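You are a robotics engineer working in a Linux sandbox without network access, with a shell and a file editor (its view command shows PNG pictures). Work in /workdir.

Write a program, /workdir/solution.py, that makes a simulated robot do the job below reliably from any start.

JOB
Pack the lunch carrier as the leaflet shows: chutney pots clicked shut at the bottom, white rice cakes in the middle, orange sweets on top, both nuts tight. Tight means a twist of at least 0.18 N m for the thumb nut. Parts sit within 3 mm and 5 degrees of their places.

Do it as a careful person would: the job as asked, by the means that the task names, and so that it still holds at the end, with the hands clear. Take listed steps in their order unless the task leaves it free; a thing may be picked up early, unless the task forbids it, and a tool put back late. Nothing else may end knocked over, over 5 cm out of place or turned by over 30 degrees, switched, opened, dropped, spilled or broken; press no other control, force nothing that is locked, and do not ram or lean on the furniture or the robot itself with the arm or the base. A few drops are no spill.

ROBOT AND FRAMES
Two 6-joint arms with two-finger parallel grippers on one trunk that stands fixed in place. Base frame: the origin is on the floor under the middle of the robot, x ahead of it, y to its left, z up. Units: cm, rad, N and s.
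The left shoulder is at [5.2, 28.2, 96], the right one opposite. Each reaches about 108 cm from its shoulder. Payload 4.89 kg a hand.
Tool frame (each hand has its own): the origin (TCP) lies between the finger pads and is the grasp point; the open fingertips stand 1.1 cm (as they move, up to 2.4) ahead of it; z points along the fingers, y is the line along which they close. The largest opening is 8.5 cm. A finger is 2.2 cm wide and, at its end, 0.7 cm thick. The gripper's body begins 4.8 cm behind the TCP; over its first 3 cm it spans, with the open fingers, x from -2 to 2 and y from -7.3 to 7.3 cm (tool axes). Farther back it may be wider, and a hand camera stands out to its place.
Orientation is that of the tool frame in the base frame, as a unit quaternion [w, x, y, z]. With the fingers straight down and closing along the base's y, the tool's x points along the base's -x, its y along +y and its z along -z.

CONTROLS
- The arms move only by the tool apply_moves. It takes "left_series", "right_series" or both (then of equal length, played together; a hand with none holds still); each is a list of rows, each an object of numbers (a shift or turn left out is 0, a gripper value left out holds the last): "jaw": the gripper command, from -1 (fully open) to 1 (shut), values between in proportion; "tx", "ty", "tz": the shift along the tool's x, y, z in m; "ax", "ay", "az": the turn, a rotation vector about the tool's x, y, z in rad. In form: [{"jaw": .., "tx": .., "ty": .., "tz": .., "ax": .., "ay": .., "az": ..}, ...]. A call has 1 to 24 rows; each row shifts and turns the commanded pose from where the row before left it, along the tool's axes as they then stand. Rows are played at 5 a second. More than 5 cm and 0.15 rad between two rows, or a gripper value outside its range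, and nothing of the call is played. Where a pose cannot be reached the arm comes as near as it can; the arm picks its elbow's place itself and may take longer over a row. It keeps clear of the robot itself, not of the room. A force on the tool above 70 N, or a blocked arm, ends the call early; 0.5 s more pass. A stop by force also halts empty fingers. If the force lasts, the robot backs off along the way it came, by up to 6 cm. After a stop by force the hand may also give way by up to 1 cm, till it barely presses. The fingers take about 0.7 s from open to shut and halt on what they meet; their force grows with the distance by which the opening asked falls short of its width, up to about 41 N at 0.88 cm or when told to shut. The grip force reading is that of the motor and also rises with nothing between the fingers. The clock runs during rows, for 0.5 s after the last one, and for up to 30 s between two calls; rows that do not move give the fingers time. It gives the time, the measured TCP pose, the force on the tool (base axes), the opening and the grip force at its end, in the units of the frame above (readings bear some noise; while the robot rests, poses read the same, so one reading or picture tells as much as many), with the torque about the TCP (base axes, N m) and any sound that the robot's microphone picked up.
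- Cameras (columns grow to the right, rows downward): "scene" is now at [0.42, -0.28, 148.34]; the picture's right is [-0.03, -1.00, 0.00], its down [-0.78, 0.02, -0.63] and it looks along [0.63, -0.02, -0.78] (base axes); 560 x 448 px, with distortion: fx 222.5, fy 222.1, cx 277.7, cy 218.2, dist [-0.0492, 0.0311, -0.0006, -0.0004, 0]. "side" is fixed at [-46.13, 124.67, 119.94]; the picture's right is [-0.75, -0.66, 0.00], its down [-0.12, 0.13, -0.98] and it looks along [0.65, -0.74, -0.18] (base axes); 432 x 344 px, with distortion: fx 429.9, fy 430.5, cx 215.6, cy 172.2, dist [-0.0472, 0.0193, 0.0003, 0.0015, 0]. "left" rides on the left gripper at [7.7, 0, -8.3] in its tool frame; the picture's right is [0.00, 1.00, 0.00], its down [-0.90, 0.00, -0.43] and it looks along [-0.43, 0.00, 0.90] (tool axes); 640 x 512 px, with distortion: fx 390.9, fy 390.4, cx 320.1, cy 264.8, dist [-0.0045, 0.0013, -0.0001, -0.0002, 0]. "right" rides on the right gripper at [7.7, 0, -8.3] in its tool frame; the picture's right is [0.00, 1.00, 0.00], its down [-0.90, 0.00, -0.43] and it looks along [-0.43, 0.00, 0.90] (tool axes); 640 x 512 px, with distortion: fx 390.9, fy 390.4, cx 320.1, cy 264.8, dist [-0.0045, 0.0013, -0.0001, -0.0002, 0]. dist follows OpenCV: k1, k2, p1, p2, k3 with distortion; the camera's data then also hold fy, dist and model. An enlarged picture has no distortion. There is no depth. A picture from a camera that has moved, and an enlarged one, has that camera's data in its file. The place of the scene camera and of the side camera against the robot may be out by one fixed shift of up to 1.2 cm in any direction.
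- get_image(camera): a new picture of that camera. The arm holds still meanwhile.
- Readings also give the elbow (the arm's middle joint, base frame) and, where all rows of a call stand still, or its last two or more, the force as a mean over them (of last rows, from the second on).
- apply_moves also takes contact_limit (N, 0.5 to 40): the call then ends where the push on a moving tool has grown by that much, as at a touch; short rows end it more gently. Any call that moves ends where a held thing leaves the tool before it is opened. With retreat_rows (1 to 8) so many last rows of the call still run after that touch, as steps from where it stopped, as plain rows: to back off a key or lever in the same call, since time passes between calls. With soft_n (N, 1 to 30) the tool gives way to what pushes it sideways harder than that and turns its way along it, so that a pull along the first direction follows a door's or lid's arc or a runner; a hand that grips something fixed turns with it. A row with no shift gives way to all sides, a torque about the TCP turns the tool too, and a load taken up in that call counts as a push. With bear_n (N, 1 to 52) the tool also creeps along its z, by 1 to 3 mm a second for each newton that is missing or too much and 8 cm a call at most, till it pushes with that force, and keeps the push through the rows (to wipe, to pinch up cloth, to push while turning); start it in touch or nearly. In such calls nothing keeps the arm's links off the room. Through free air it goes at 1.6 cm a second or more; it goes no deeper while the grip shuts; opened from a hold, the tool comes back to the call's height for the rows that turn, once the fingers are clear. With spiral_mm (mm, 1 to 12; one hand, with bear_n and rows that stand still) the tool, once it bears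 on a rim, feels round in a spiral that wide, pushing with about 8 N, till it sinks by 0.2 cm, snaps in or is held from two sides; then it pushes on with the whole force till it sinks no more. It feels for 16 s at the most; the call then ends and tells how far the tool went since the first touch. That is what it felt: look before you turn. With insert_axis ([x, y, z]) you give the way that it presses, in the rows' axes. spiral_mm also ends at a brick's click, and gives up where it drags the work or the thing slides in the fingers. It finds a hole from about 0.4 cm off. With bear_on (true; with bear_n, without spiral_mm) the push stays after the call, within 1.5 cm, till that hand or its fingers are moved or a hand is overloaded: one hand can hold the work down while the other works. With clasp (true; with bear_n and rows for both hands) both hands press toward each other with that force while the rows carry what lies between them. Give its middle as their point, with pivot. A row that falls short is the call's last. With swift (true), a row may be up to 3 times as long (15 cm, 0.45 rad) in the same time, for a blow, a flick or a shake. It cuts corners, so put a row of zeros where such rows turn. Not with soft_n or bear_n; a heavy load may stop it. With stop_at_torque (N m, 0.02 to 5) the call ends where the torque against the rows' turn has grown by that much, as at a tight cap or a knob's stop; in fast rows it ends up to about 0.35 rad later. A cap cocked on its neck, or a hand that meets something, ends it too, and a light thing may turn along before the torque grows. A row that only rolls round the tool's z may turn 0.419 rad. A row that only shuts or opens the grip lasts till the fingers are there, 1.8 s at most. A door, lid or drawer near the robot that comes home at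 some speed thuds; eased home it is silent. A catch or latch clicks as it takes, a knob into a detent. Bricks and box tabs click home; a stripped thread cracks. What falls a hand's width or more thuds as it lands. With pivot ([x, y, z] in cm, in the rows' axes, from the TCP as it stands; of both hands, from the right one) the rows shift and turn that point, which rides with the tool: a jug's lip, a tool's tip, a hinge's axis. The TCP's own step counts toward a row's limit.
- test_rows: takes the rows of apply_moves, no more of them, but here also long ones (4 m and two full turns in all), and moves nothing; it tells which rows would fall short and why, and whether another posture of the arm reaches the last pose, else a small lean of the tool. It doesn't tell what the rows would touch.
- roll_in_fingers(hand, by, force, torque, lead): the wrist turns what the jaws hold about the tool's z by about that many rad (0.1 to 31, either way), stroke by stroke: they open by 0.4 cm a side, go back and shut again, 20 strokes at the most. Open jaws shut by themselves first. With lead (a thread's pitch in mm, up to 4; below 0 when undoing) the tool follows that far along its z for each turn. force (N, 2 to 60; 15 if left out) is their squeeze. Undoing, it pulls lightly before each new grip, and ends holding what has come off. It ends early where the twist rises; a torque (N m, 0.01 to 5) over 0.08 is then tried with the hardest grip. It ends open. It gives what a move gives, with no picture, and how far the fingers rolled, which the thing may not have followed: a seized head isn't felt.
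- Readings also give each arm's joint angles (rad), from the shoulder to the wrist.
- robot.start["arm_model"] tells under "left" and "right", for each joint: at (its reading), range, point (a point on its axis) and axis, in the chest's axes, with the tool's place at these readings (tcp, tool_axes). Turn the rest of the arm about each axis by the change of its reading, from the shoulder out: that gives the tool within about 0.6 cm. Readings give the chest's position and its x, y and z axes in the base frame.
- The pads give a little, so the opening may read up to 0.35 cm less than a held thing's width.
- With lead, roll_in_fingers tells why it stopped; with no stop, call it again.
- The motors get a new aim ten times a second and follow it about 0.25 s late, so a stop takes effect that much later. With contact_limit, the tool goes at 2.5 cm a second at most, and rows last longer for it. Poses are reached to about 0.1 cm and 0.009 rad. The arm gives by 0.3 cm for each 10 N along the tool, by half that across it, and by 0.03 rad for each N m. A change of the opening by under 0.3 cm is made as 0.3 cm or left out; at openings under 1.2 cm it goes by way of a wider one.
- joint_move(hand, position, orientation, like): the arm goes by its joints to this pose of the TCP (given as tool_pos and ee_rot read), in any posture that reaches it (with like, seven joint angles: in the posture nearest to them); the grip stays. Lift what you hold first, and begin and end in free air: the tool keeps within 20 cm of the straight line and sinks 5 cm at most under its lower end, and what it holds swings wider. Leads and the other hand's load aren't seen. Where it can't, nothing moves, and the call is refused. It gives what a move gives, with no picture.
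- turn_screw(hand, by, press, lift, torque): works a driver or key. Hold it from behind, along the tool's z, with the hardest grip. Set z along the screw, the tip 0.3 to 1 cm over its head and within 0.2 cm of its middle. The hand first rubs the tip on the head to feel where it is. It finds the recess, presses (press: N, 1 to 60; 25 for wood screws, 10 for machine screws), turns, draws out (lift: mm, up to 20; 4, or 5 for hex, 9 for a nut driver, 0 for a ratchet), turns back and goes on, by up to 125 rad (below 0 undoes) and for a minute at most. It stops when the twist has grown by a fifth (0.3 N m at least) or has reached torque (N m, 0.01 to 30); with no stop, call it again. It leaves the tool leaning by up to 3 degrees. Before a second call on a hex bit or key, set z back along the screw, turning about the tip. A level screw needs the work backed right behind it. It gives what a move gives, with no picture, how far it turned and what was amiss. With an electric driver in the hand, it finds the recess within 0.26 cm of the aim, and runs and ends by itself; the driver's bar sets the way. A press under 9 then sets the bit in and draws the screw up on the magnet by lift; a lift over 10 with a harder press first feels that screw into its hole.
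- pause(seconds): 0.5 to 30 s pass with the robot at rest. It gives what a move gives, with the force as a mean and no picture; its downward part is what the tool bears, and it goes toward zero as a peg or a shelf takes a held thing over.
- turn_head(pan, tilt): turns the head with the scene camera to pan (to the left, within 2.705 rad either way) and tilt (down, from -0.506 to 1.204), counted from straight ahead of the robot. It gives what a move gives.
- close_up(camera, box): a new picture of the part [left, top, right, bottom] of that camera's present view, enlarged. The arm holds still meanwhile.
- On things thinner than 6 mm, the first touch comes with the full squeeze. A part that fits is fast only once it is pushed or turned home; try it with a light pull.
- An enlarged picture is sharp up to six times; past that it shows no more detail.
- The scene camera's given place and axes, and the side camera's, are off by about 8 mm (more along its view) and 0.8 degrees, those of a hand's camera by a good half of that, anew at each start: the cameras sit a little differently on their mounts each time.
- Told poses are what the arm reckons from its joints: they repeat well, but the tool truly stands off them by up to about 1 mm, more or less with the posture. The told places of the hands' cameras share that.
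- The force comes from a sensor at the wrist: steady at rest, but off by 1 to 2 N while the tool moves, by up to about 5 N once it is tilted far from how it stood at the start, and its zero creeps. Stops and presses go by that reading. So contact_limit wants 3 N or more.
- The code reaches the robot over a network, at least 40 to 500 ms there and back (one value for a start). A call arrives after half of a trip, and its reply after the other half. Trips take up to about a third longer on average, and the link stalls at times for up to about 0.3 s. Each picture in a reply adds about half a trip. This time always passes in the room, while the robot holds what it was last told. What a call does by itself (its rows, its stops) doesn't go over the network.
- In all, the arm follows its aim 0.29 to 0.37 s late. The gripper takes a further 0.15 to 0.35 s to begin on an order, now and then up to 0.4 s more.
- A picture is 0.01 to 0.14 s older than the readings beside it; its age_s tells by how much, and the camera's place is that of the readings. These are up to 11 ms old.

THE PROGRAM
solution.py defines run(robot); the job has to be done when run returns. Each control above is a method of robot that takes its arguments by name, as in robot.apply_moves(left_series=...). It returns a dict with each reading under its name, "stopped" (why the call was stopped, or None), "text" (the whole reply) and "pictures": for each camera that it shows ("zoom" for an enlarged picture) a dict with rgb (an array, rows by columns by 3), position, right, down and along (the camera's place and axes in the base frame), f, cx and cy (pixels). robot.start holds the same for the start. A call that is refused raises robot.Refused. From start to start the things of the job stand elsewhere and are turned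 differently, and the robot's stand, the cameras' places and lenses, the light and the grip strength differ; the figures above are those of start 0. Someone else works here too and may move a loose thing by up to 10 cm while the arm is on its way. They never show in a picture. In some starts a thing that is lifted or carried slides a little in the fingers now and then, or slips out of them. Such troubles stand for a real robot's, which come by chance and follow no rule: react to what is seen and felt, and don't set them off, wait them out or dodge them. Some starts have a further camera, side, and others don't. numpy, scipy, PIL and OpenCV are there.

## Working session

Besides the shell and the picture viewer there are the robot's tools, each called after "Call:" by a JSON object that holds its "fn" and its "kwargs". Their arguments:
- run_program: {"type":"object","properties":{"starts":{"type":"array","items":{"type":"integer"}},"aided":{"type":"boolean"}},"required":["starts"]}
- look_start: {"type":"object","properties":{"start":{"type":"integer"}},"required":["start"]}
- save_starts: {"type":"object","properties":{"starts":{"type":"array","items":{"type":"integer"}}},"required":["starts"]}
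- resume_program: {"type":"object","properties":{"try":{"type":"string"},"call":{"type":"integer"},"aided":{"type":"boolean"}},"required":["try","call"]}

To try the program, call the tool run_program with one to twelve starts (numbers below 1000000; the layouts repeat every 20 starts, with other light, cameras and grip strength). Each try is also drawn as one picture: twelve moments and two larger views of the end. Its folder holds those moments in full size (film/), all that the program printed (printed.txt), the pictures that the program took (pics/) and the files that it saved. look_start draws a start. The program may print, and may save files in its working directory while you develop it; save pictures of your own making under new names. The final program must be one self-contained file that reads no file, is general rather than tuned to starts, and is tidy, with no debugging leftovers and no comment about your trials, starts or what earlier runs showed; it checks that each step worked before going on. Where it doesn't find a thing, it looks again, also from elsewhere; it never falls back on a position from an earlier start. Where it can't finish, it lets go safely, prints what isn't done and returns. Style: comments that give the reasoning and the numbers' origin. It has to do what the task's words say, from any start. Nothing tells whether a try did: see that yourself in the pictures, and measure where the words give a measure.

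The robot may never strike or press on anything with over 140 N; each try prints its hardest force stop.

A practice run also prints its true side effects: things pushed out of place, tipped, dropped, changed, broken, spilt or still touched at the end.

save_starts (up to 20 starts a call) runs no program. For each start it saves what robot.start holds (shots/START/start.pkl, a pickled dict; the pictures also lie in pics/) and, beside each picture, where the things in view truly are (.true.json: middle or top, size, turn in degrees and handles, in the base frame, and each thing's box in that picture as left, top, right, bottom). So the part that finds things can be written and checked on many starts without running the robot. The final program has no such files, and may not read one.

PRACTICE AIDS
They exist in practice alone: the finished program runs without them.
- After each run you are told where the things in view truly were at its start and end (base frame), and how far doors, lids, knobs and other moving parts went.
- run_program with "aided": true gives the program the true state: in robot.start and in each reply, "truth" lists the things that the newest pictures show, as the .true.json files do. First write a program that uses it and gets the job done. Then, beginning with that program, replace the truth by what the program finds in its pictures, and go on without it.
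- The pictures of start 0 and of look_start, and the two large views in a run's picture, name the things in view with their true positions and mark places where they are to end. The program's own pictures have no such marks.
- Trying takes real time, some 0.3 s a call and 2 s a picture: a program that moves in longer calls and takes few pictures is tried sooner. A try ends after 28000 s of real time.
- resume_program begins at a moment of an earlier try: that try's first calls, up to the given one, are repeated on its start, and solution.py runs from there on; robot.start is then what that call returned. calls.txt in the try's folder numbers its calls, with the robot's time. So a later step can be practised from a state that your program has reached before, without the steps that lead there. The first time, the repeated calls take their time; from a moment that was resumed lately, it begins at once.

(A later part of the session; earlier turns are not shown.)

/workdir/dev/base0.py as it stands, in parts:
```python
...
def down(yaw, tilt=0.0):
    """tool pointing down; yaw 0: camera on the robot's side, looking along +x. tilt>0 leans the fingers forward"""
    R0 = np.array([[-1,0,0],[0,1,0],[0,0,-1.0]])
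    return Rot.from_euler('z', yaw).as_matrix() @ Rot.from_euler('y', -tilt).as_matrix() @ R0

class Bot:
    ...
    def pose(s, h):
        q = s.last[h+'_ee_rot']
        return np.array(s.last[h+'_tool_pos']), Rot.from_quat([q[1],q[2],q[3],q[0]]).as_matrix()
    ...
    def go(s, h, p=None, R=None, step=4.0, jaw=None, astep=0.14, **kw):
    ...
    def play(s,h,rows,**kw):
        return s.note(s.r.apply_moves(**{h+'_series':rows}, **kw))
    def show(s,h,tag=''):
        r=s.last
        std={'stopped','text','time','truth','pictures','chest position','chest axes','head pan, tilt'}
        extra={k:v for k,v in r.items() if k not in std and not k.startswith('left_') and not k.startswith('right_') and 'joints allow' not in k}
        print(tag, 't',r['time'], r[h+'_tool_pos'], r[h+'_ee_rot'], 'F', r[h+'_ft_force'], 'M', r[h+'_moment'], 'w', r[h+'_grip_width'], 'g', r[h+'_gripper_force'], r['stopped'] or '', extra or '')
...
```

View /workdir/tmp/m.png

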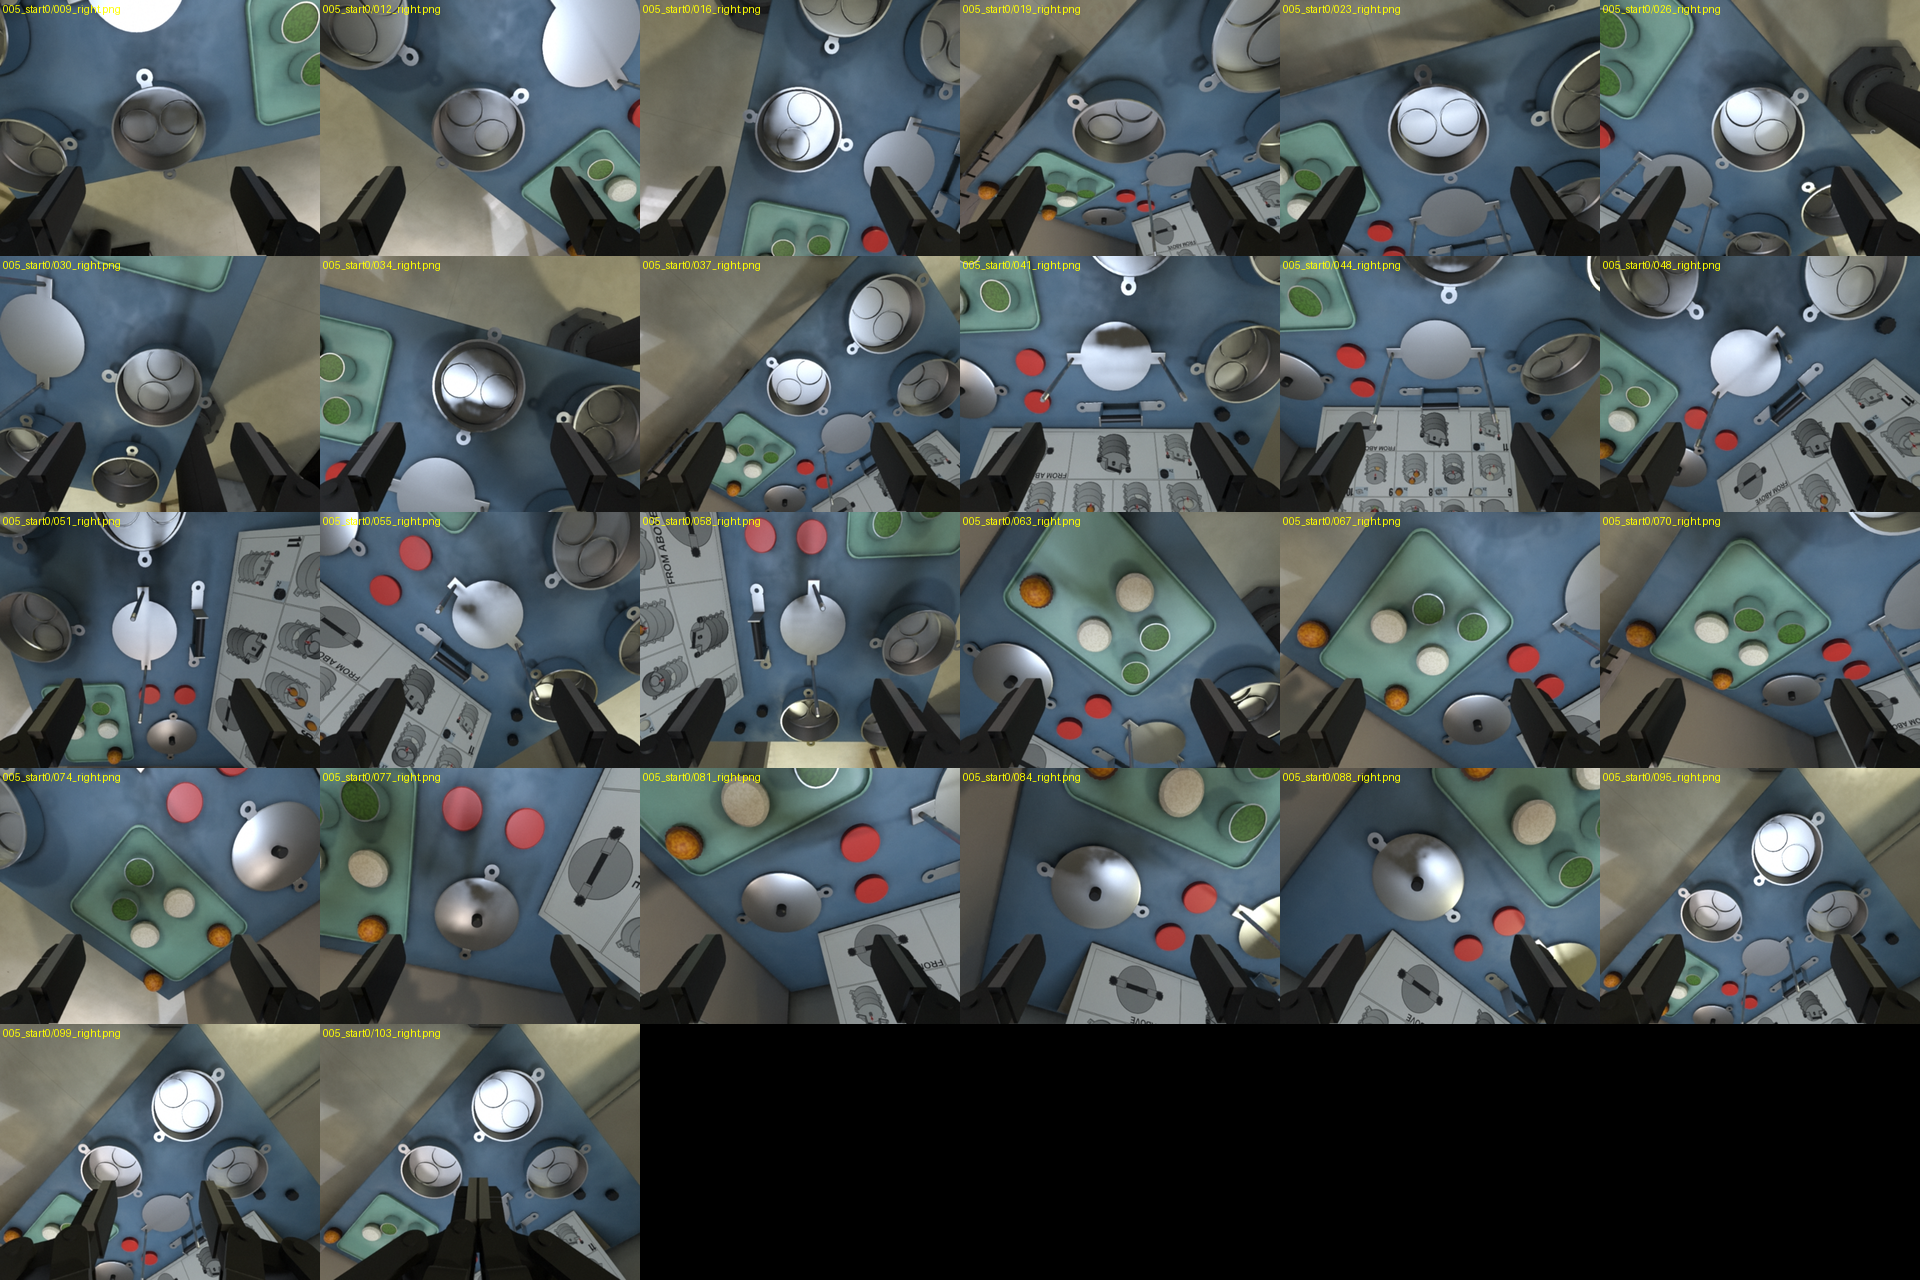

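View /workdir/tmp/m2.png

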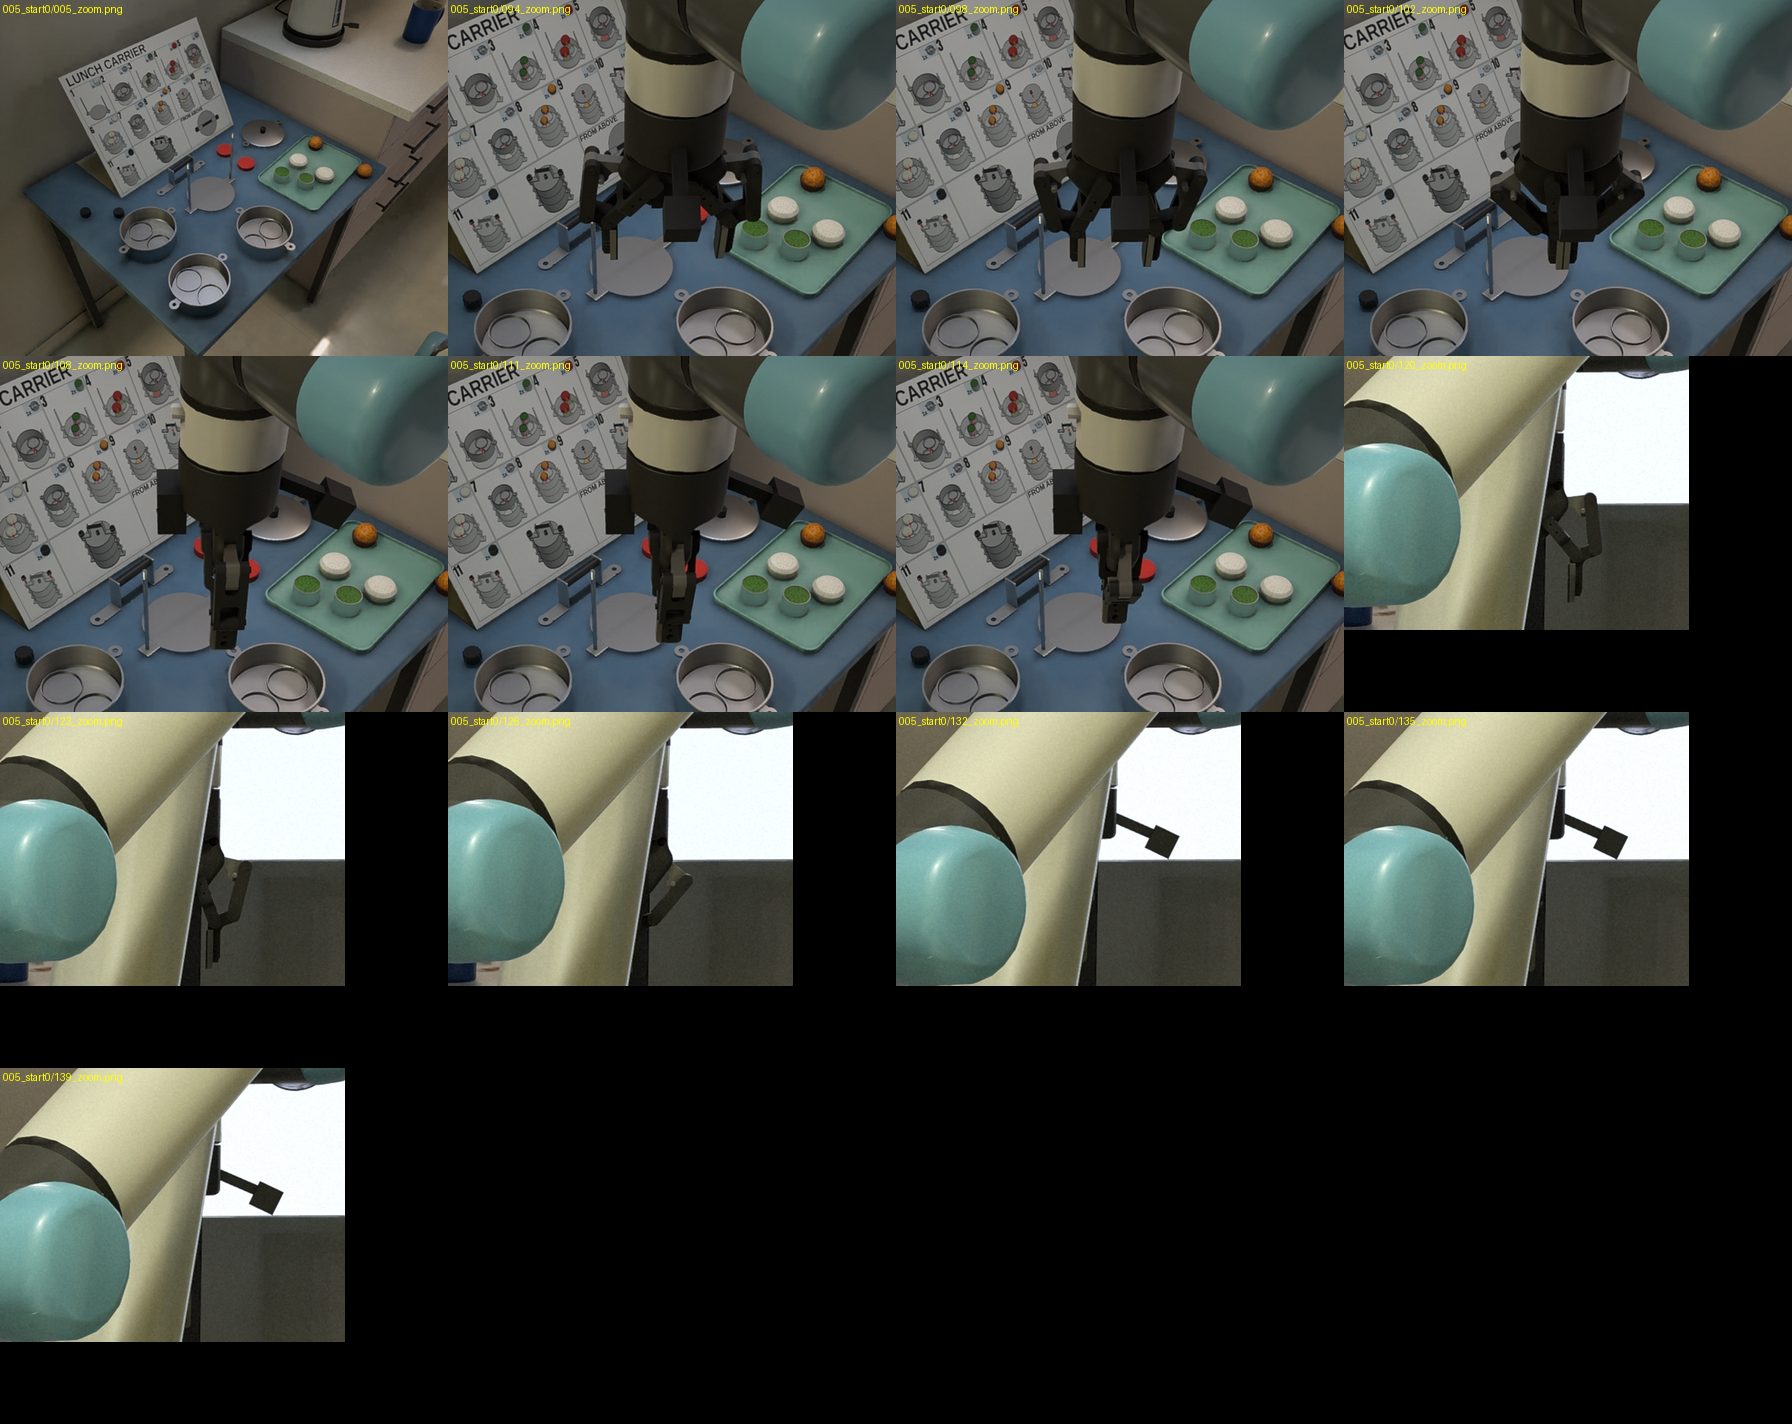

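```bash
cd /workdir; cat > dev/meas.py <<'EOF'
import numpy as np, cv2, json, glob, sys
from scipy.spatial.transform import Rotation as Rot
from scipy.optimize import least_squares
from scipy.ndimage import map_coordinates
class V:
    def __init__(s,f):
        j=json.load(open(f[:-4]+'.json')); s.name=f
        s.rgb=cv2.imread(f)[:,:,::-1].copy()
        s.p0=np.array(j['position']); M=np.column_stack([j['right'],j['down'],j['along']]); u,_,vt=np.linalg.svd(M); s.R0=u@vt
        s.f=np.array([j['f'],j.get('fy',j['f'])]); s.c=np.array([j['cx'],j['cy']]); s.k=j.get('dist',[0]*5)
        im=s.rgb.astype(np.float32)
        s.ch=np.dstack([im.mean(2),1.5*(im[...,2]-im[...,0]),1.5*(im[...,1]-(im[...,0]+im[...,2])/2)])
        s.ch=cv2.GaussianBlur(s.ch,(0,0),0.6)
        s.set(np.zeros(6))
    def set(s,m,e=np.zeros(3)):
        s.p=s.p0+s.R0@m[:3]+e; s.R=s.R0@Rot.from_rotvec(m[3:]).as_matrix()
    def proj(s,P):
        q=(P-s.p)@s.R; x=q[...,:2]/np.maximum(q[...,2:],0.5); r2=np.minimum((x*x).sum(-1,keepdims=True),3)
        return x*(1+s.k[0]*r2+s.k[1]*r2*r2)*s.f+s.c
    def ray(s,uv):
        x=(np.asarray(uv,float)-s.c)/s.f; r2=(x*x).sum(-1,keepdims=True); x=x/(1+s.k[0]*r2+s.k[1]*r2*r2)
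        return np.concatenate([x,np.ones_like(r2)],-1)@s.R.T
    def plane(s,uv,z):
        d=s.ray(uv); return s.p+d*(z-s.p[2])/d[...,2:]
    def ortho(s,c,ax,ay,w,h,res):
        X,Y=np.meshgrid(np.arange(-w,w,res),np.arange(h,-h,-res))
        uv=s.proj(np.array(c)+X[...,None]*ax+Y[...,None]*ay).astype(np.float32)
        return cv2.remap(s.rgb,uv[...,0],uv[...,1],cv2.INTER_CUBIC)
def arc(cx,cy,z,r,a0=0,a1=360,n=24):
    a=np.radians(a0+(a1-a0)*(np.arange(n)+.5)/n)
    return np.stack([cx+r*np.cos(a),cy+r*np.sin(a),z+0*a,-np.sin(a),np.cos(a),0*a],1)
def seg(a,b,n=5):
    a,b=np.array(a,float),np.array(b,float); t=(np.arange(n)+.5)/n
    return np.hstack([a+t[:,None]*(b-a),np.tile((b-a)/np.linalg.norm(b-a),(n,1))])
def eyes(e,z,ro,ri):
    return [arc(e,0,z,ro,-120,120,16),arc(-e,0,z,ro,60,300,16),arc(e,0,z,ri,n=12),arc(-e,0,z,ri,n=12)]
G=dict(tR=6.2,tz=4.3,e=7.4,ez=4.2,eo=1.0,ei=0.4,fR=6.0,fz=0.4,ft=8.35,fw=1.05,lR=6.25,lz=0.5,lez=0.7,hz=0.4,ho=1.1,hi=0.4,pR=2.0,pz=3.1)
def model(k,g):
    if k=='tin': return np.vstack([arc(0,0,g['tz'],g['tR'],10,170,40),arc(0,0,g['tz'],g['tR'],190,350,40)]+eyes(g['e'],g['ez'],g['eo'],g['ei']))
    if k=='lid': return np.vstack([arc(0,0,g['lz'],g['lR'],10,170,40),arc(0,0,g['lz'],g['lR'],190,350,40)]+eyes(g['e'],g['lez'],g['eo'],g['ei']))
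    if k=='handle': return np.vstack(eyes(g['e'],g['hz'],g['ho'],g['hi']))
    if k=='pot': return arc(0,0,g['pz'],g['pR'],n=30)
    if k=='frame':
        z=g['fz'];t=g['ft'];w=g['fw']
        return np.vstack([arc(0,0,z,g['fR'],14,166,40),arc(0,0,z,g['fR'],194,346,40)]+[seg(*q) for s in (1,-1) for q in [([s*6.2,w,z],[s*8.2,w,z]),([s*6.2,-w,z],[s*8.2,-w,z]),([s*t,-.9,z],[s*t,.9,z])]])
def place(M,pose,tz):
    R=Rot.from_euler('z',pose[2]).as_matrix()
    return M[:,:3]@R.T+[pose[0],pose[1],tz], M[:,3:]@R.T
def visible(v,uv):
    H,W=v.rgb.shape[:2]
    ok=(uv[:,0]>8)&(uv[:,0]<W-8)&(uv[:,1]>8)&(uv[:,1]<H-8)
    if 'zoom' not in v.name: ok&=~((uv[:,1]>325)&(abs(uv[:,0]-315)>135))
    return ok
def profile(v,uv,n,w,step=0.25):
    s=np.arange(-w-1,w+1.01,step); q=(uv[:,None]+s[None,:,None]*n[:,None]).astype(np.float32)
    pr=cv2.remap(v.ch,q[...,0],q[...,1],cv2.INTER_CUBIC)
    k=int(round(0.5/step)); g=np.linalg.norm(pr[:,2*k:]-pr[:,:-2*k],axis=2)
    return s[k:-k],g
def normals(v,P,T):
    uv=v.proj(P); t=v.proj(P+0.01*T)-uv; t/=np.linalg.norm(t,axis=1,keepdims=True)+1e-12
    return uv,np.stack([t[:,1],-t[:,0]],1)
if __name__=='__main__':
    vs=[V(f) for f in sorted(glob.glob('runs/005_start0/pics/*right.png'))[1:25]]
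    d=np.radians
    obj=[('tin',58.4,-14.7,d(44)),('tin',45,-.1,d(-42)),('tin',58.4,11.1,d(-41)),('frame',72.5,-3.2,d(-44)),('lid',96.8,-18.9,d(-46)),('handle',78.7,4.2,d(-43)),('pot',75,-27.2,0),('pot',77.4,-21.5,0)]
    keys=list(G); no=len(obj); nv=len(vs)
    x=np.r_[np.zeros(6),np.array([o[1:] for o in obj]).ravel(),[G[k] for k in keys],np.zeros(3*nv)]; x0=x.copy()
    def un(x):
        g=dict(zip(keys,x[6+3*no:])); e=x[-3*nv:].reshape(-1,3)
        for v,ee in zip(vs,e): v.set(x[:6],ee)
        L=[place(model(o[0],g),x[6+3*i:9+3*i],74.0) for i,o in enumerate(obj)]
        return np.vstack([l[0] for l in L]),np.vstack([l[1] for l in L]),g
    for it,w in enumerate([14,10,8,6,4,3,2,2,1.5,1.5,1.5,1.5]):
        P,T,g=un(x); ob=[]
        for v in vs:
            uv,n=normals(v,P,T); i=np.flatnonzero(visible(v,uv)); s,gr=profile(v,uv[i],n[i],w)
            b=gr.argmax(1); ok=(gr.max(1)>5)&(b>0)&(b<len(s)-1)
            ob.append((i[ok],(uv[i]+s[b][:,None]*n[i])[ok],n[i][ok]))
        free=it>5
        sig=np.r_[[1]*3,[.05]*3,[.03,.03,.01]*no,[.3 if free else .001]*len(keys),[.01 if free else .0005]*(3*nv)]
        def res(x):
            P,T,g=un(x)
            return np.concatenate([((v.proj(P[i])-q)*n).sum(1) for v,(i,q,n) in zip(vs,ob)])
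        for _ in range(2):
            r=res(x); J=np.stack([(res(x+1e-5*np.eye(len(x))[k])-r)/1e-5 for k in range(len(x))],1)
            dx=np.zeros(len(x))
            for _ in range(8):
                W=1/(1+((r+J@dx)/(w/3))**2)
                dx=np.linalg.solve(J.T@(J*W[:,None])+np.diag(1/sig**2),-J.T@(W*r)-(x-x0)/sig**2)
            x=x+dx
        print(it,len(r),np.median(abs(res(x))).round(3),x[:3].round(3),np.degrees(x[3:6]).round(3))
    P,T,g=un(x); print({k:round(float(a),3) for k,a in g.items()})
    print((x[6:6+3*no].reshape(-1,3)*[1,1,57.3]).round(2)); print(x[-3*nv:].reshape(-1,3).round(3).T)
    np.save('tmp/mount0.npy',x[:6+3*no])
    ims=[]
    for v in [vs[4],vs[9],vs[16],vs[21]]:
        im=cv2.resize(v.rgb,None,fx=1.5,fy=1.5)
        for q in v.proj(P): cv2.circle(im,tuple(int(a) for a in np.clip(((q+.5)*1.5),-99,9999)),0,(255,255,0),-1)
        ims.append(im)
    cv2.imwrite('tmp/m.png',np.vstack([np.hstack(ims[:2]),np.hstack(ims[2:])])[:,:,::-1])
EOF
time python3 dev/meas.py
```

```text
0 8278 1.423 [-0.009  0.185  0.376] [-0.162  0.389 -0.067]
1 8197 1.175 [0.009 0.198 0.384] [-0.155  0.381 -0.111]
2 8127 0.996 [0.014 0.2   0.396] [-0.146  0.374 -0.104]
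3 8110 0.913 [0.009 0.193 0.407] [-0.152  0.385 -0.101]
4 8054 0.713 [0.016 0.176 0.433] [-0.166  0.378 -0.102]
5 7851 0.613 [0.018 0.146 0.46 ] [-0.202  0.382 -0.1  ]
6 7446 0.238 [0.048 0.11  0.413] [-0.304  0.337 -0.087]
7 8051 0.226 [0.044 0.111 0.413] [-0.299  0.345 -0.081]
8 8162 0.233 [0.042 0.11  0.414] [-0.3    0.35  -0.079]
9 8128 0.241 [0.042 0.113 0.411] [-0.296  0.349 -0.078]
10 8130 0.242 [0.041 0.111 0.414] [-0.298  0.351 -0.078]
11 8129 0.243 [0.042 0.113 0.412] [-0.298  0.349 -0.08 ]
{'tR': 6.228, 'tz': 4.375, 'e': 7.399, 'ez': 3.799, 'eo': 0.989, 'ei': 0.38, 'fR': 6.01, 'fz': 0.578, 'ft': 8.306, 'fw': 0.974, 'lR': 6.258, 'lz': 0.676, 'lez': 0.806, 'hz': 0.396, 'ho': 1.106, 'hi': 0.371, 'pR': 1.85, 'pz': 3.132}
[[ 58.35 -14.7   43.56]
 [ 44.97  -0.1  -41.71]
 [ 58.43  11.04 -41.31]
 [ 72.53  -3.21 -44.46]
 [ 96.76 -18.93 -45.78]
 [ 78.67   4.16 -43.01]
 [ 75.05 -27.25  -0.  ]
 [ 77.41 -21.55  -0.  ]]
[[ 0.008 -0.003  0.02  -0.003  0.001 -0.003  0.007 -0.02   0.006  0.011
   0.004 -0.001 -0.001 -0.001 -0.012 -0.002 -0.002 -0.001 -0.009 -0.001
   0.002 -0.001  0.006 -0.002]
 [-0.001 -0.001  0.006 -0.008 -0.006  0.001  0.008 -0.011  0.007  0.003
  -0.011  0.013  0.021  0.003  0.003  0.009  0.001 -0.008 -0.002  0.005
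  -0.013  0.005  0.008 -0.007]
 [-0.001  0.001  0.005 -0.    -0.001  0.008  0.006 -0.006  0.005  0.003
  -0.006 -0.002 -0.014 -0.003 -0.     0.009 -0.002 -0.007 -0.005 -0.007
   0.001  0.01   0.005  0.002]]
real	0m9.002s
user	0m12.044s
sys	0m0.348s
```

```bash
cd /workdir; cat > dev/meas2.py <<'EOF'
import sys; sys.path.insert(0,'dev')
from meas import *
x=np.load('tmp/mount0.npy'); m=x[:6]; O=x[6:].reshape(-1,3)
def L(f):
    v=V(f); v.set(m); return v
Z=np.array([0,0,1.])
def tile(v,c,ax,ay,w,h,label,zoff=0):
    c=np.array(c,float)
    if ax is None:
        d=c-v.p; ax=np.cross(d,Z); ax/=np.linalg.norm(ax)
    res=2*w/480; im=v.ortho(c,ax,ay,w,w*0.8,res)[:384,:480]
    im=np.clip((im/255.)**0.7*290,0,255).astype(np.uint8).copy(); h=w*.8
    st=0.5 if w<4 else 1
    ov=im.copy()
    for a in np.arange(-20,20,st):
        u=int(round((a+w)/res)); cv2.line(ov,(u,0),(u,384),(255,255,0),1); cv2.putText(im,'%g'%a,(u+1,380),0,0.33,(255,255,0))
        u=int(round((h-(a-zoff))/res)); cv2.line(ov,(0,u),(480,u),(255,255,0),1); cv2.putText(im,'%g'%a,(1,u-1),0,0.33,(255,255,0))
    im=cv2.addWeighted(im,.8,ov,.2,0); cv2.putText(im,label,(200,12),0,.45,(255,255,255))
    return im
r='runs/004_start0/pics/%03d_zoom.png'
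def ax(o): return np.array([np.cos(o[2]),np.sin(o[2]),0])
def at(o,z): return np.array([o[0],o[1],74+z])
F=O[3];H=O[5];T=O[2];Ld=O[4]
t=[tile(L(r%6),at(F,14)+7.4*ax(F),None,Z,1.5,0,'rod',14),
tile(L('runs/004_start0/pics/005_right.png'),at(H,3),ax(H),Z,5,0,'handle',3),
tile(L(r%20),at([66,26.7],1),None,Z,2,0,'nut',1),
tile(L(r%41),at(Ld,1.5),None,Z,2,0,'knob',1.5),
tile(L(r%32),at([77.8,-32.8],1.6),None,Z,3,0,'cake',1.2),
tile(L(r%34),at([90.2,-32.8],2.0),None,Z,3,0,'sweet',1.6),
tile(L(r%31),at(O[6],1.8),None,Z,3,0,'pot',1.4),
tile(L(r%13),at([83.3,-13],.6),None,Z,3,0,'potlid',.6),
tile(L(r%24),at(T,0.8),np.cross(Z,ax(T)),-ax(T),7,0,'rings z.8',0),
tile(L(r%16),at(T,0.8),np.cross(Z,ax(T)),-ax(T),7,0,'rings z.8',0),
tile(L('runs/005_start0/pics/041_right.png'),at(H,5.3),ax(H),np.cross(Z,ax(H)),5,0,'handle top',0),
tile(L(r%9),at(F,0.6)+7.4*ax(F),ax(F),np.cross(Z,ax(F)),2,0,'tab',0),
]
cv2.imwrite('tmp/m.png',np.vstack([np.hstack(t[i:i+4]) for i in (0,4,8)])[:,:,::-1])
v=L('runs/003_start0/pics/005_right.png'); a=L('runs/005_start0/pics/095_right.png'); s=V('runs/005_start0/pics/005_zoom.png')
o=[w.ortho([75,0,74],np.array([0,-1.,0]),np.array([1.,0,0]),60,50,.125) for w in (s,v)]
for im in o:
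    for k in range(0,960,80):
        cv2.line(im,(k,0),(k,800),(255,255,0),1); cv2.line(im,(0,k+40),(960,k+40),(255,255,0),1)
        cv2.putText(im,str(60-k//8),(k+2,795),0,.4,(255,255,0)); cv2.putText(im,str(120-k//8),(2,k+38),0,.4,(255,255,0))
cv2.imwrite('tmp/m2.png',np.hstack(o)[:,:,::-1])
EOF
python3 dev/meas2.py
```

```text
(no output)
```

View /workdir/tmp/m.png

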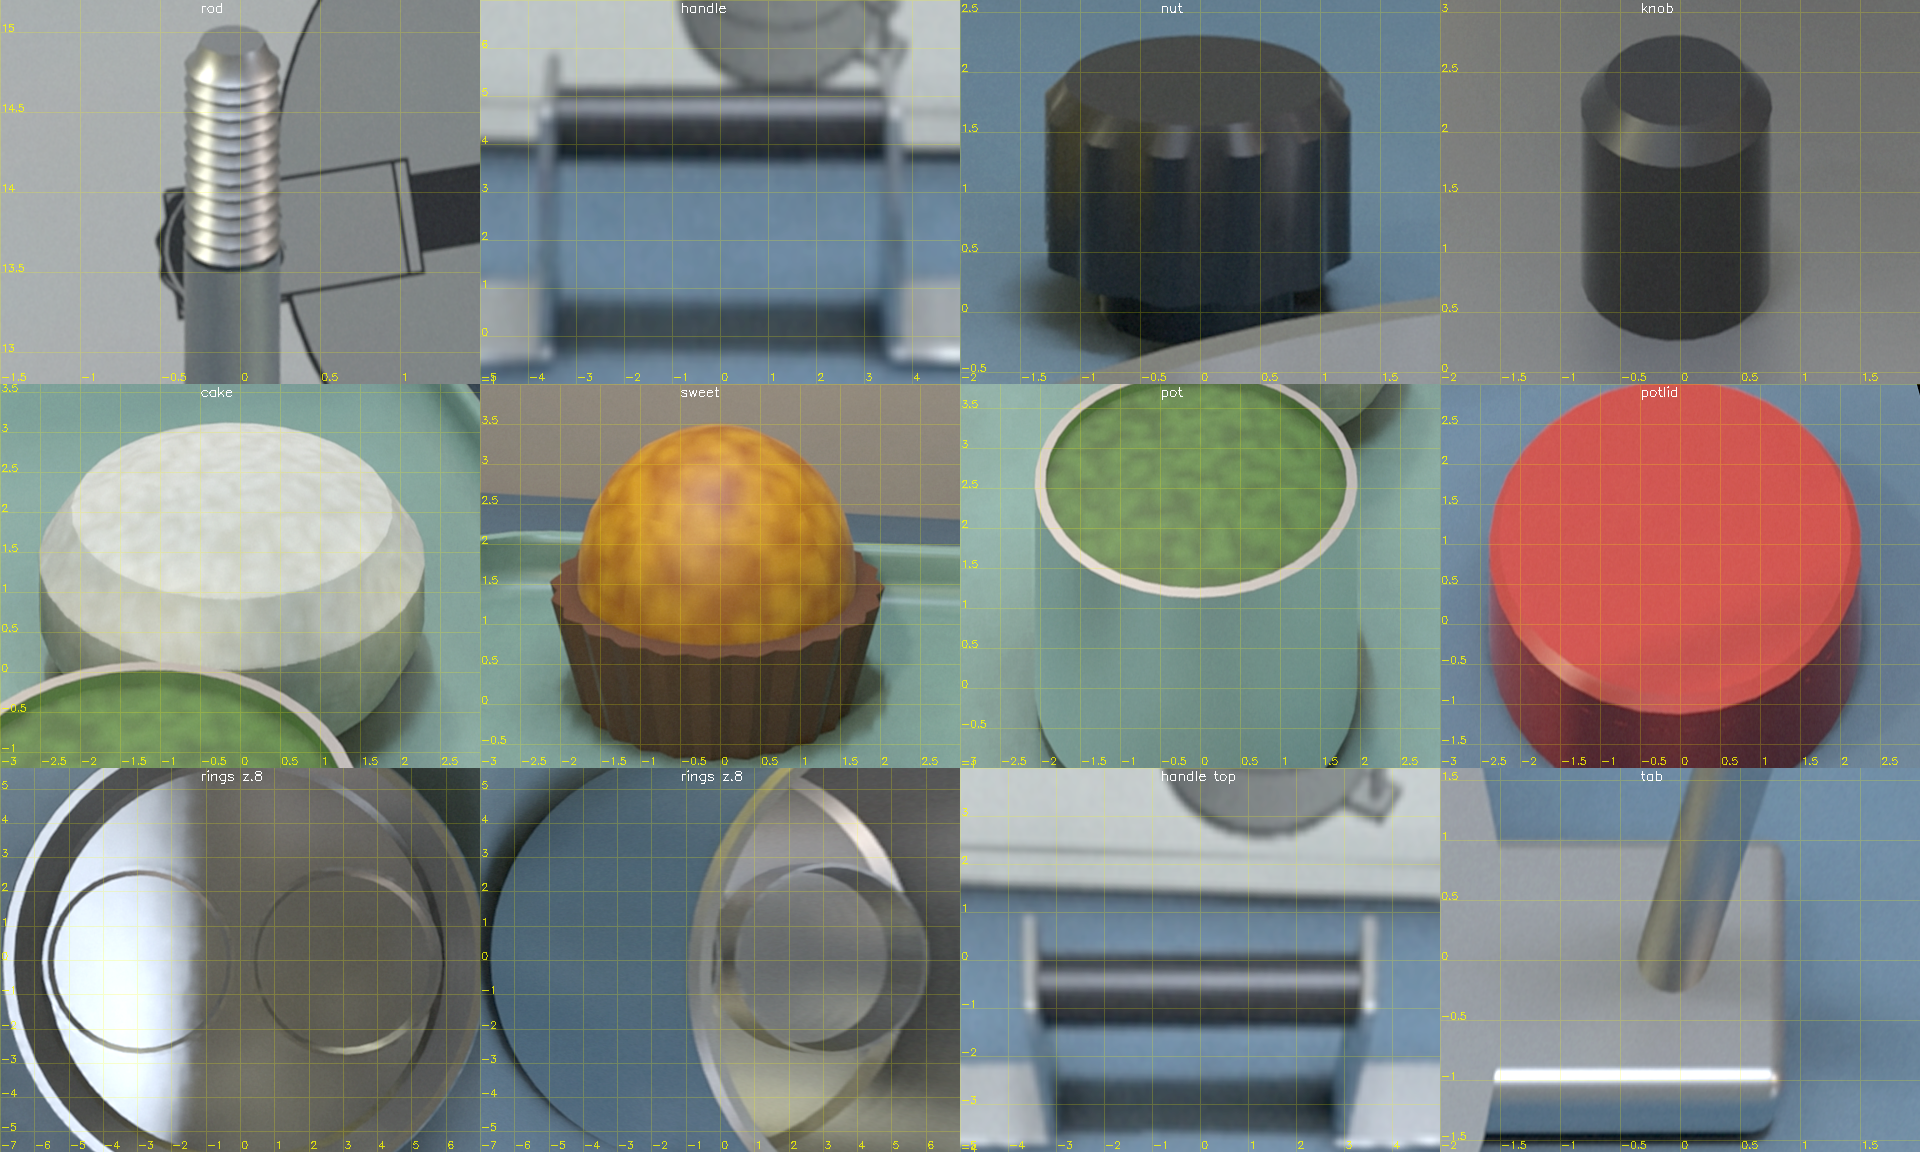

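View /workdir/tmp/m2.png

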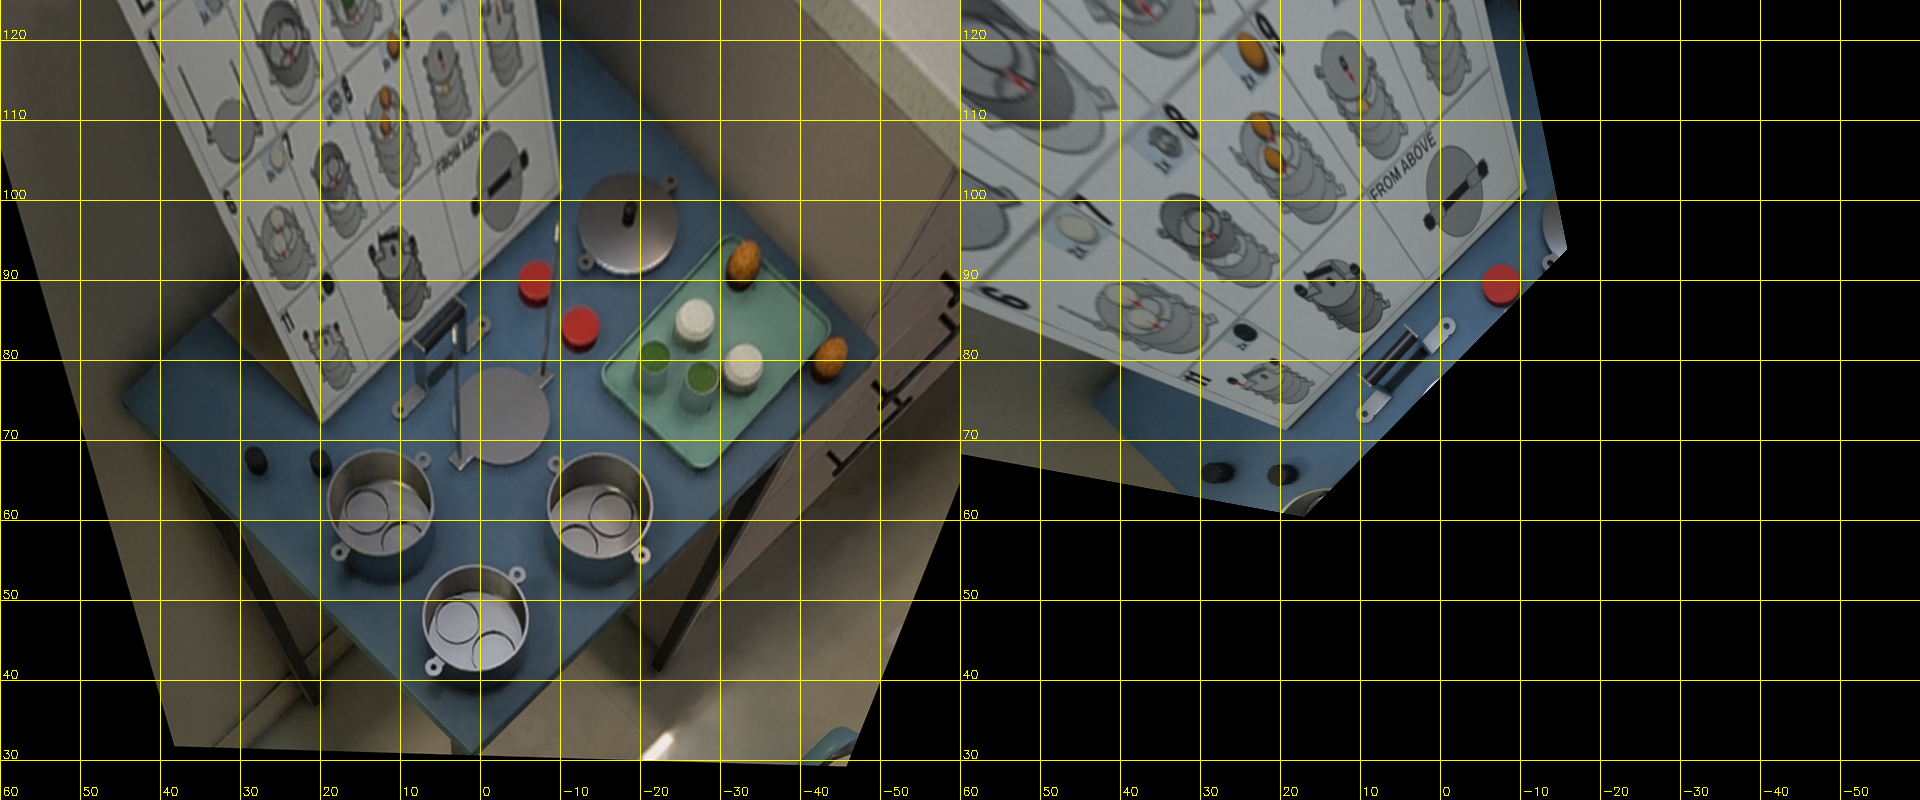

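```bash
cd /workdir; cat >> dev/base0.py <<'EOF'

def tip(w): return 1.05+np.sqrt(5.715**2-(w/2-0.49)**2)-4.3
def J(w): return float(np.clip(1-w/4.255,-1,1))
def near(robot,name,p):
    T=robot.close_up(camera='scene',box=[235,150,325,222])['truth']
    T=[t for t in T if t['name']==name]
    t=min(T,key=lambda t:np.linalg.norm(np.array(t['centre'])-p)) if T else None
    print('   truth',t)
    return t
d=np.radians
Z=np.array([0,0,1.])
EOF
cat dev/base0.py > solution.py; cat >> solution.py <<'EOF'
def run(robot):
    b=Bot(robot); h='right'
    b.go('left',[42,45,112])
    for p,yaw,tilt in [([60,-20,118],-20,35),([65,5,118],-50,35),([55,-5,120],30,30)]:
        b.go(h,p,down(d(yaw),d(tilt))); b.play(h,[{}]); robot.get_image(camera=h)
    # touch the table
    b.go(h,[58,-2,90],down(d(0)),jaw=1); b.go(h,[58,-2,77.5]); b.play(h,[{}]*3); b.show(h,'above')
    r=b.go(h,[58,-2,75.5],step=0.1,contact_limit=4); b.show(h,'touch'); print(r['text'])
    b.play(h,[{}]*3); b.show(h,'rest')
    for i in range(4): b.play(h,[{'tz':0.001},{},{}]); b.show(h,'push')
    for i in range(8): b.play(h,[{'tz':-0.001},{},{}]); b.show(h,'ease')
    b.go(h,[58,-2,88]); b.play(h,[{'jaw':J(2.5)}])
    F=np.array([72.53,-3.21,74]); fy=d(-44.46)
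    T=np.array([58.35,-14.7,74]); R=down(d(43.56))
    g=T-6.0*R[:,1]+Z*4.4
    b.go(h,g+6*Z,R); b.play(h,[{}]);robot.get_image(camera=h)
    b.go(h,g,R,step=2); b.show(h,'at'); robot.get_image(camera=h)
    b.play(h,[{'jaw':1}]); b.play(h,[{}]*2); b.show(h,'shut'); robot.get_image(camera=h); near(robot,'lunch tin',T)
    b.go(h,g+16*Z,R,step=2); b.play(h,[{}]*3);b.show(h,'lift'); robot.get_image(camera=h); near(robot,'lunch tin',T+16*Z)
    R=down(fy); g=F-6.0*R[:,1]+Z*20.4
    b.go(h,g,R,step=2); b.play(h,[{}]*3);b.show(h,'over'); robot.get_image(camera=h); near(robot,'lunch tin',F+16*Z)
EOF
```

```text
(no output)
```

Call:
{"fn": "run_program", "kwargs": {"starts": [0], "aided": true}}

```text
start 0: the program ran to its end; ended at 58 s after 46 calls; force stops 0; side effects: tf tin0 is still touched; picture: runs/006_start0/film.png
truly, at the start (base frame, cm): carrier frame middle [72.5, -3.2, 81.5], turned -44.0 degrees; lunch tin middle [58.4, -14.7, 76.2], turned 44.0 degrees; lunch tin middle [45.0, -0.1, 76.2], turned -42.0 degrees; lunch tin middle [58.4, 11.1, 76.2], turned -41.0 degrees; carrier lid middle [96.8, -18.9, 75.2], turned -46.0 degrees; carrier handle middle [78.7, 4.2, 76.6], turned -43.0 degrees; chutney pot middle [75.0, -27.2, 75.7], turned -43.0 degrees; rice cake middle [77.8, -32.8, 75.6], turned 138.0 degrees; sweet ball middle [79.2, -43.6, 75.6], turned 32.0 degrees; chutney pot middle [77.4, -21.5, 75.7], turned 138.0 degrees; rice cake middle [83.2, -26.8, 75.6], turned 138.0 degrees; sweet ball middle [90.2, -32.8, 76.0], turned -122.0 degrees; pot lid middle [83.3, -13.0, 74.6], turned 128.0 degrees; thumb nut middle [66.0, 26.7, 74.9], turned -93.0 degrees; pot lid middle [88.9, -7.6, 74.6], turned 161.0 degrees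; thumb nut middle [65.8, 18.8, 74.9], turned 71.0 degrees
truly, at the end (base frame, cm): carrier frame middle [72.5, -3.2, 81.5], turned -44.0 degrees; lunch tin middle [72.5, -3.2, 92.1], turned -44.0 degrees; lunch tin middle [45.0, -0.1, 76.2], turned -42.0 degrees; lunch tin middle [58.4, 11.1, 76.2], turned -41.0 degrees; carrier lid middle [96.8, -18.9, 75.2], turned -46.0 degrees; carrier handle middle [78.7, 4.2, 76.6], turned -43.0 degrees; chutney pot middle [75.0, -27.2, 75.7], turned -43.0 degrees; rice cake middle [77.8, -32.8, 75.6], turned 138.0 degrees; sweet ball middle [79.2, -43.6, 75.6], turned 32.0 degrees; chutney pot middle [77.4, -21.5, 75.7], turned 138.0 degrees; rice cake middle [83.2, -26.8, 75.6], turned 138.0 degrees; sweet ball middle [90.2, -32.8, 76.0], turned -122.0 degrees; pot lid middle [83.3, -13.0, 74.6], turned 128.0 degrees; thumb nut middle [66.0, 26.7, 74.9], turned -93.0 degrees; pot lid middle [88.9, -7.6, 74.6], turned 161.0 degrees; thumb nut middle [65.8, 18.8, 74.9], turned 71.0 degrees
he tool changed by as much as was asked; the commanded pose now lies on the row's line, as far along as the tool got
rest t 22.5 [57.99, -2.09, 76.41] [0.001, 0.0, 1.0, 0.003] F [0.3, 0.4, 0.8] M [-0.06, 0.05, -0.01] w 0.0 g 32.6  
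push t 23.8 [58.0, -2.09, 76.41] [0.001, 0.0, 1.0, 0.003] F [0.2, 0.0, 3.3] M [-0.04, 0.1, 0.01] w 0.0 g 33.1  
push t 25.1 [58.0, -2.08, 76.41] [0.001, 0.0, 1.0, 0.003] F [-0.8, -0.5, 5.4] M [-0.02, 0.07, 0.0] w 0.0 g 33.5  
push t 26.4 [58.0, -2.08, 76.41] [0.001, 0.0, 1.0, 0.003] F [-1.6, -1.0, 7.9] M [-0.04, 0.06, 0.01] w 0.0 g 33.3  
push t 27.7 [58.0, -2.08, 76.41] [0.001, 0.0, 1.0, 0.002] F [-1.8, -1.1, 9.6] M [-0.08, 0.13, 0.0] w 0.0 g 32.9  
ease t 29.1 [58.0, -2.08, 76.41] [0.001, 0.0, 1.0, 0.003] F [-1.3, -1.1, 7.6] M [-0.02, 0.1, 0.0] w 0.0 g 33.5  
ease t 30.4 [58.0, -2.08, 76.41] [0.001, 0.0, 1.0, 0.003] F [-0.7, -0.2, 5.0] M [-0.08, 0.08, 0.02] w 0.0 g 32.8  
ease t 31.7 [58.0, -2.08, 76.41] [0.001, 0.0, 1.0, 0.003] F [0.0, -0.1, 3.3] M [-0.03, 0.08, 0.02] w 0.0 g 32.9  
ease t 33.0 [57.99, -2.09, 76.41] [0.001, 0.0, 1.0, 0.003] F [0.0, 0.4, 0.7] M [-0.05, 0.0, 0.0] w 0.0 g 33.2  
ease t 34.4 [58.02, -2.06, 76.49] [0.001, 0.0, 1.0, 0.003] F [0.5, 0.1, 0.0] M [0.01, 0.07, -0.01] w 0.0 g 33.0  
ease t 35.7 [58.01, -2.06, 76.6] [0.001, 0.0, 1.0, 0.003] F [-0.3, 0.1, 0.4] M [0.0, -0.03, -0.02] w 0.0 g 32.6  
ease t 37.0 [57.99, -2.07, 76.7] [0.001, 0.0, 1.0, 0.003] F [-0.1, 0.1, 0.0] M [0.01, 0.01, -0.02] w 0.0 g 33.1  
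ease t 38.3 [57.99, -2.07, 76.8] [0.001, 0.0, 1.0, 0.003] F [-0.4, 0.3, 0.0] M [-0.01, -0.05, -0.01] w 0.0 g 32.9  
at t 45.3 [62.45, -19.05, 78.38] [0.002, -0.371, 0.928, 0.0] F [0.0, 0.2, 0.1] M [-0.01, 0.03, 0.01] w 2.48 g 0.0  
shut t 48.6 [62.45, -19.06, 78.38] [0.002, -0.371, 0.928, 0.0] F [0.2, 0.2, 0.7] M [-0.03, 0.14, 0.0] w 0.43 g 37.7  
   truth {'name': 'lunch tin', 'centre': [58.3, -14.7, 76.2], 'size': [16.8, 12.4, 4.4], 'yaw': 44.0, 'tilt': 0, 'foot_top_z': [74.0, 78.4]}
lift t 52.9 [62.52, -19.04, 94.41] [0.002, -0.371, 0.928, -0.001] F [0.1, 0.3, -0.7] M [-0.07, -0.02, -0.01] w 0.43 g 37.8  
   truth {'name': 'lunch tin', 'centre': [58.4, -14.7, 92.2], 'size': [16.8, 12.4, 4.4], 'yaw': 44.0, 'tilt': 0, 'foot_top_z': [90.0, 94.4]}
over t 57.5 [68.3, -7.45, 94.35] [-0.003, 0.378, 0.926, 0.0] F [0.1, -0.4, -0.9] M [0.02, 0.08, -0.02] w 0.43 g 37.6  
   truth {'name': 'lunch tin', 'centre': [72.5, -3.2, 92.1], 'size': [16.8, 12.4, 4.4], 'yaw': -44.0, 'tilt': 1, 'foot_top_z': [89.8, 94.4]}
```

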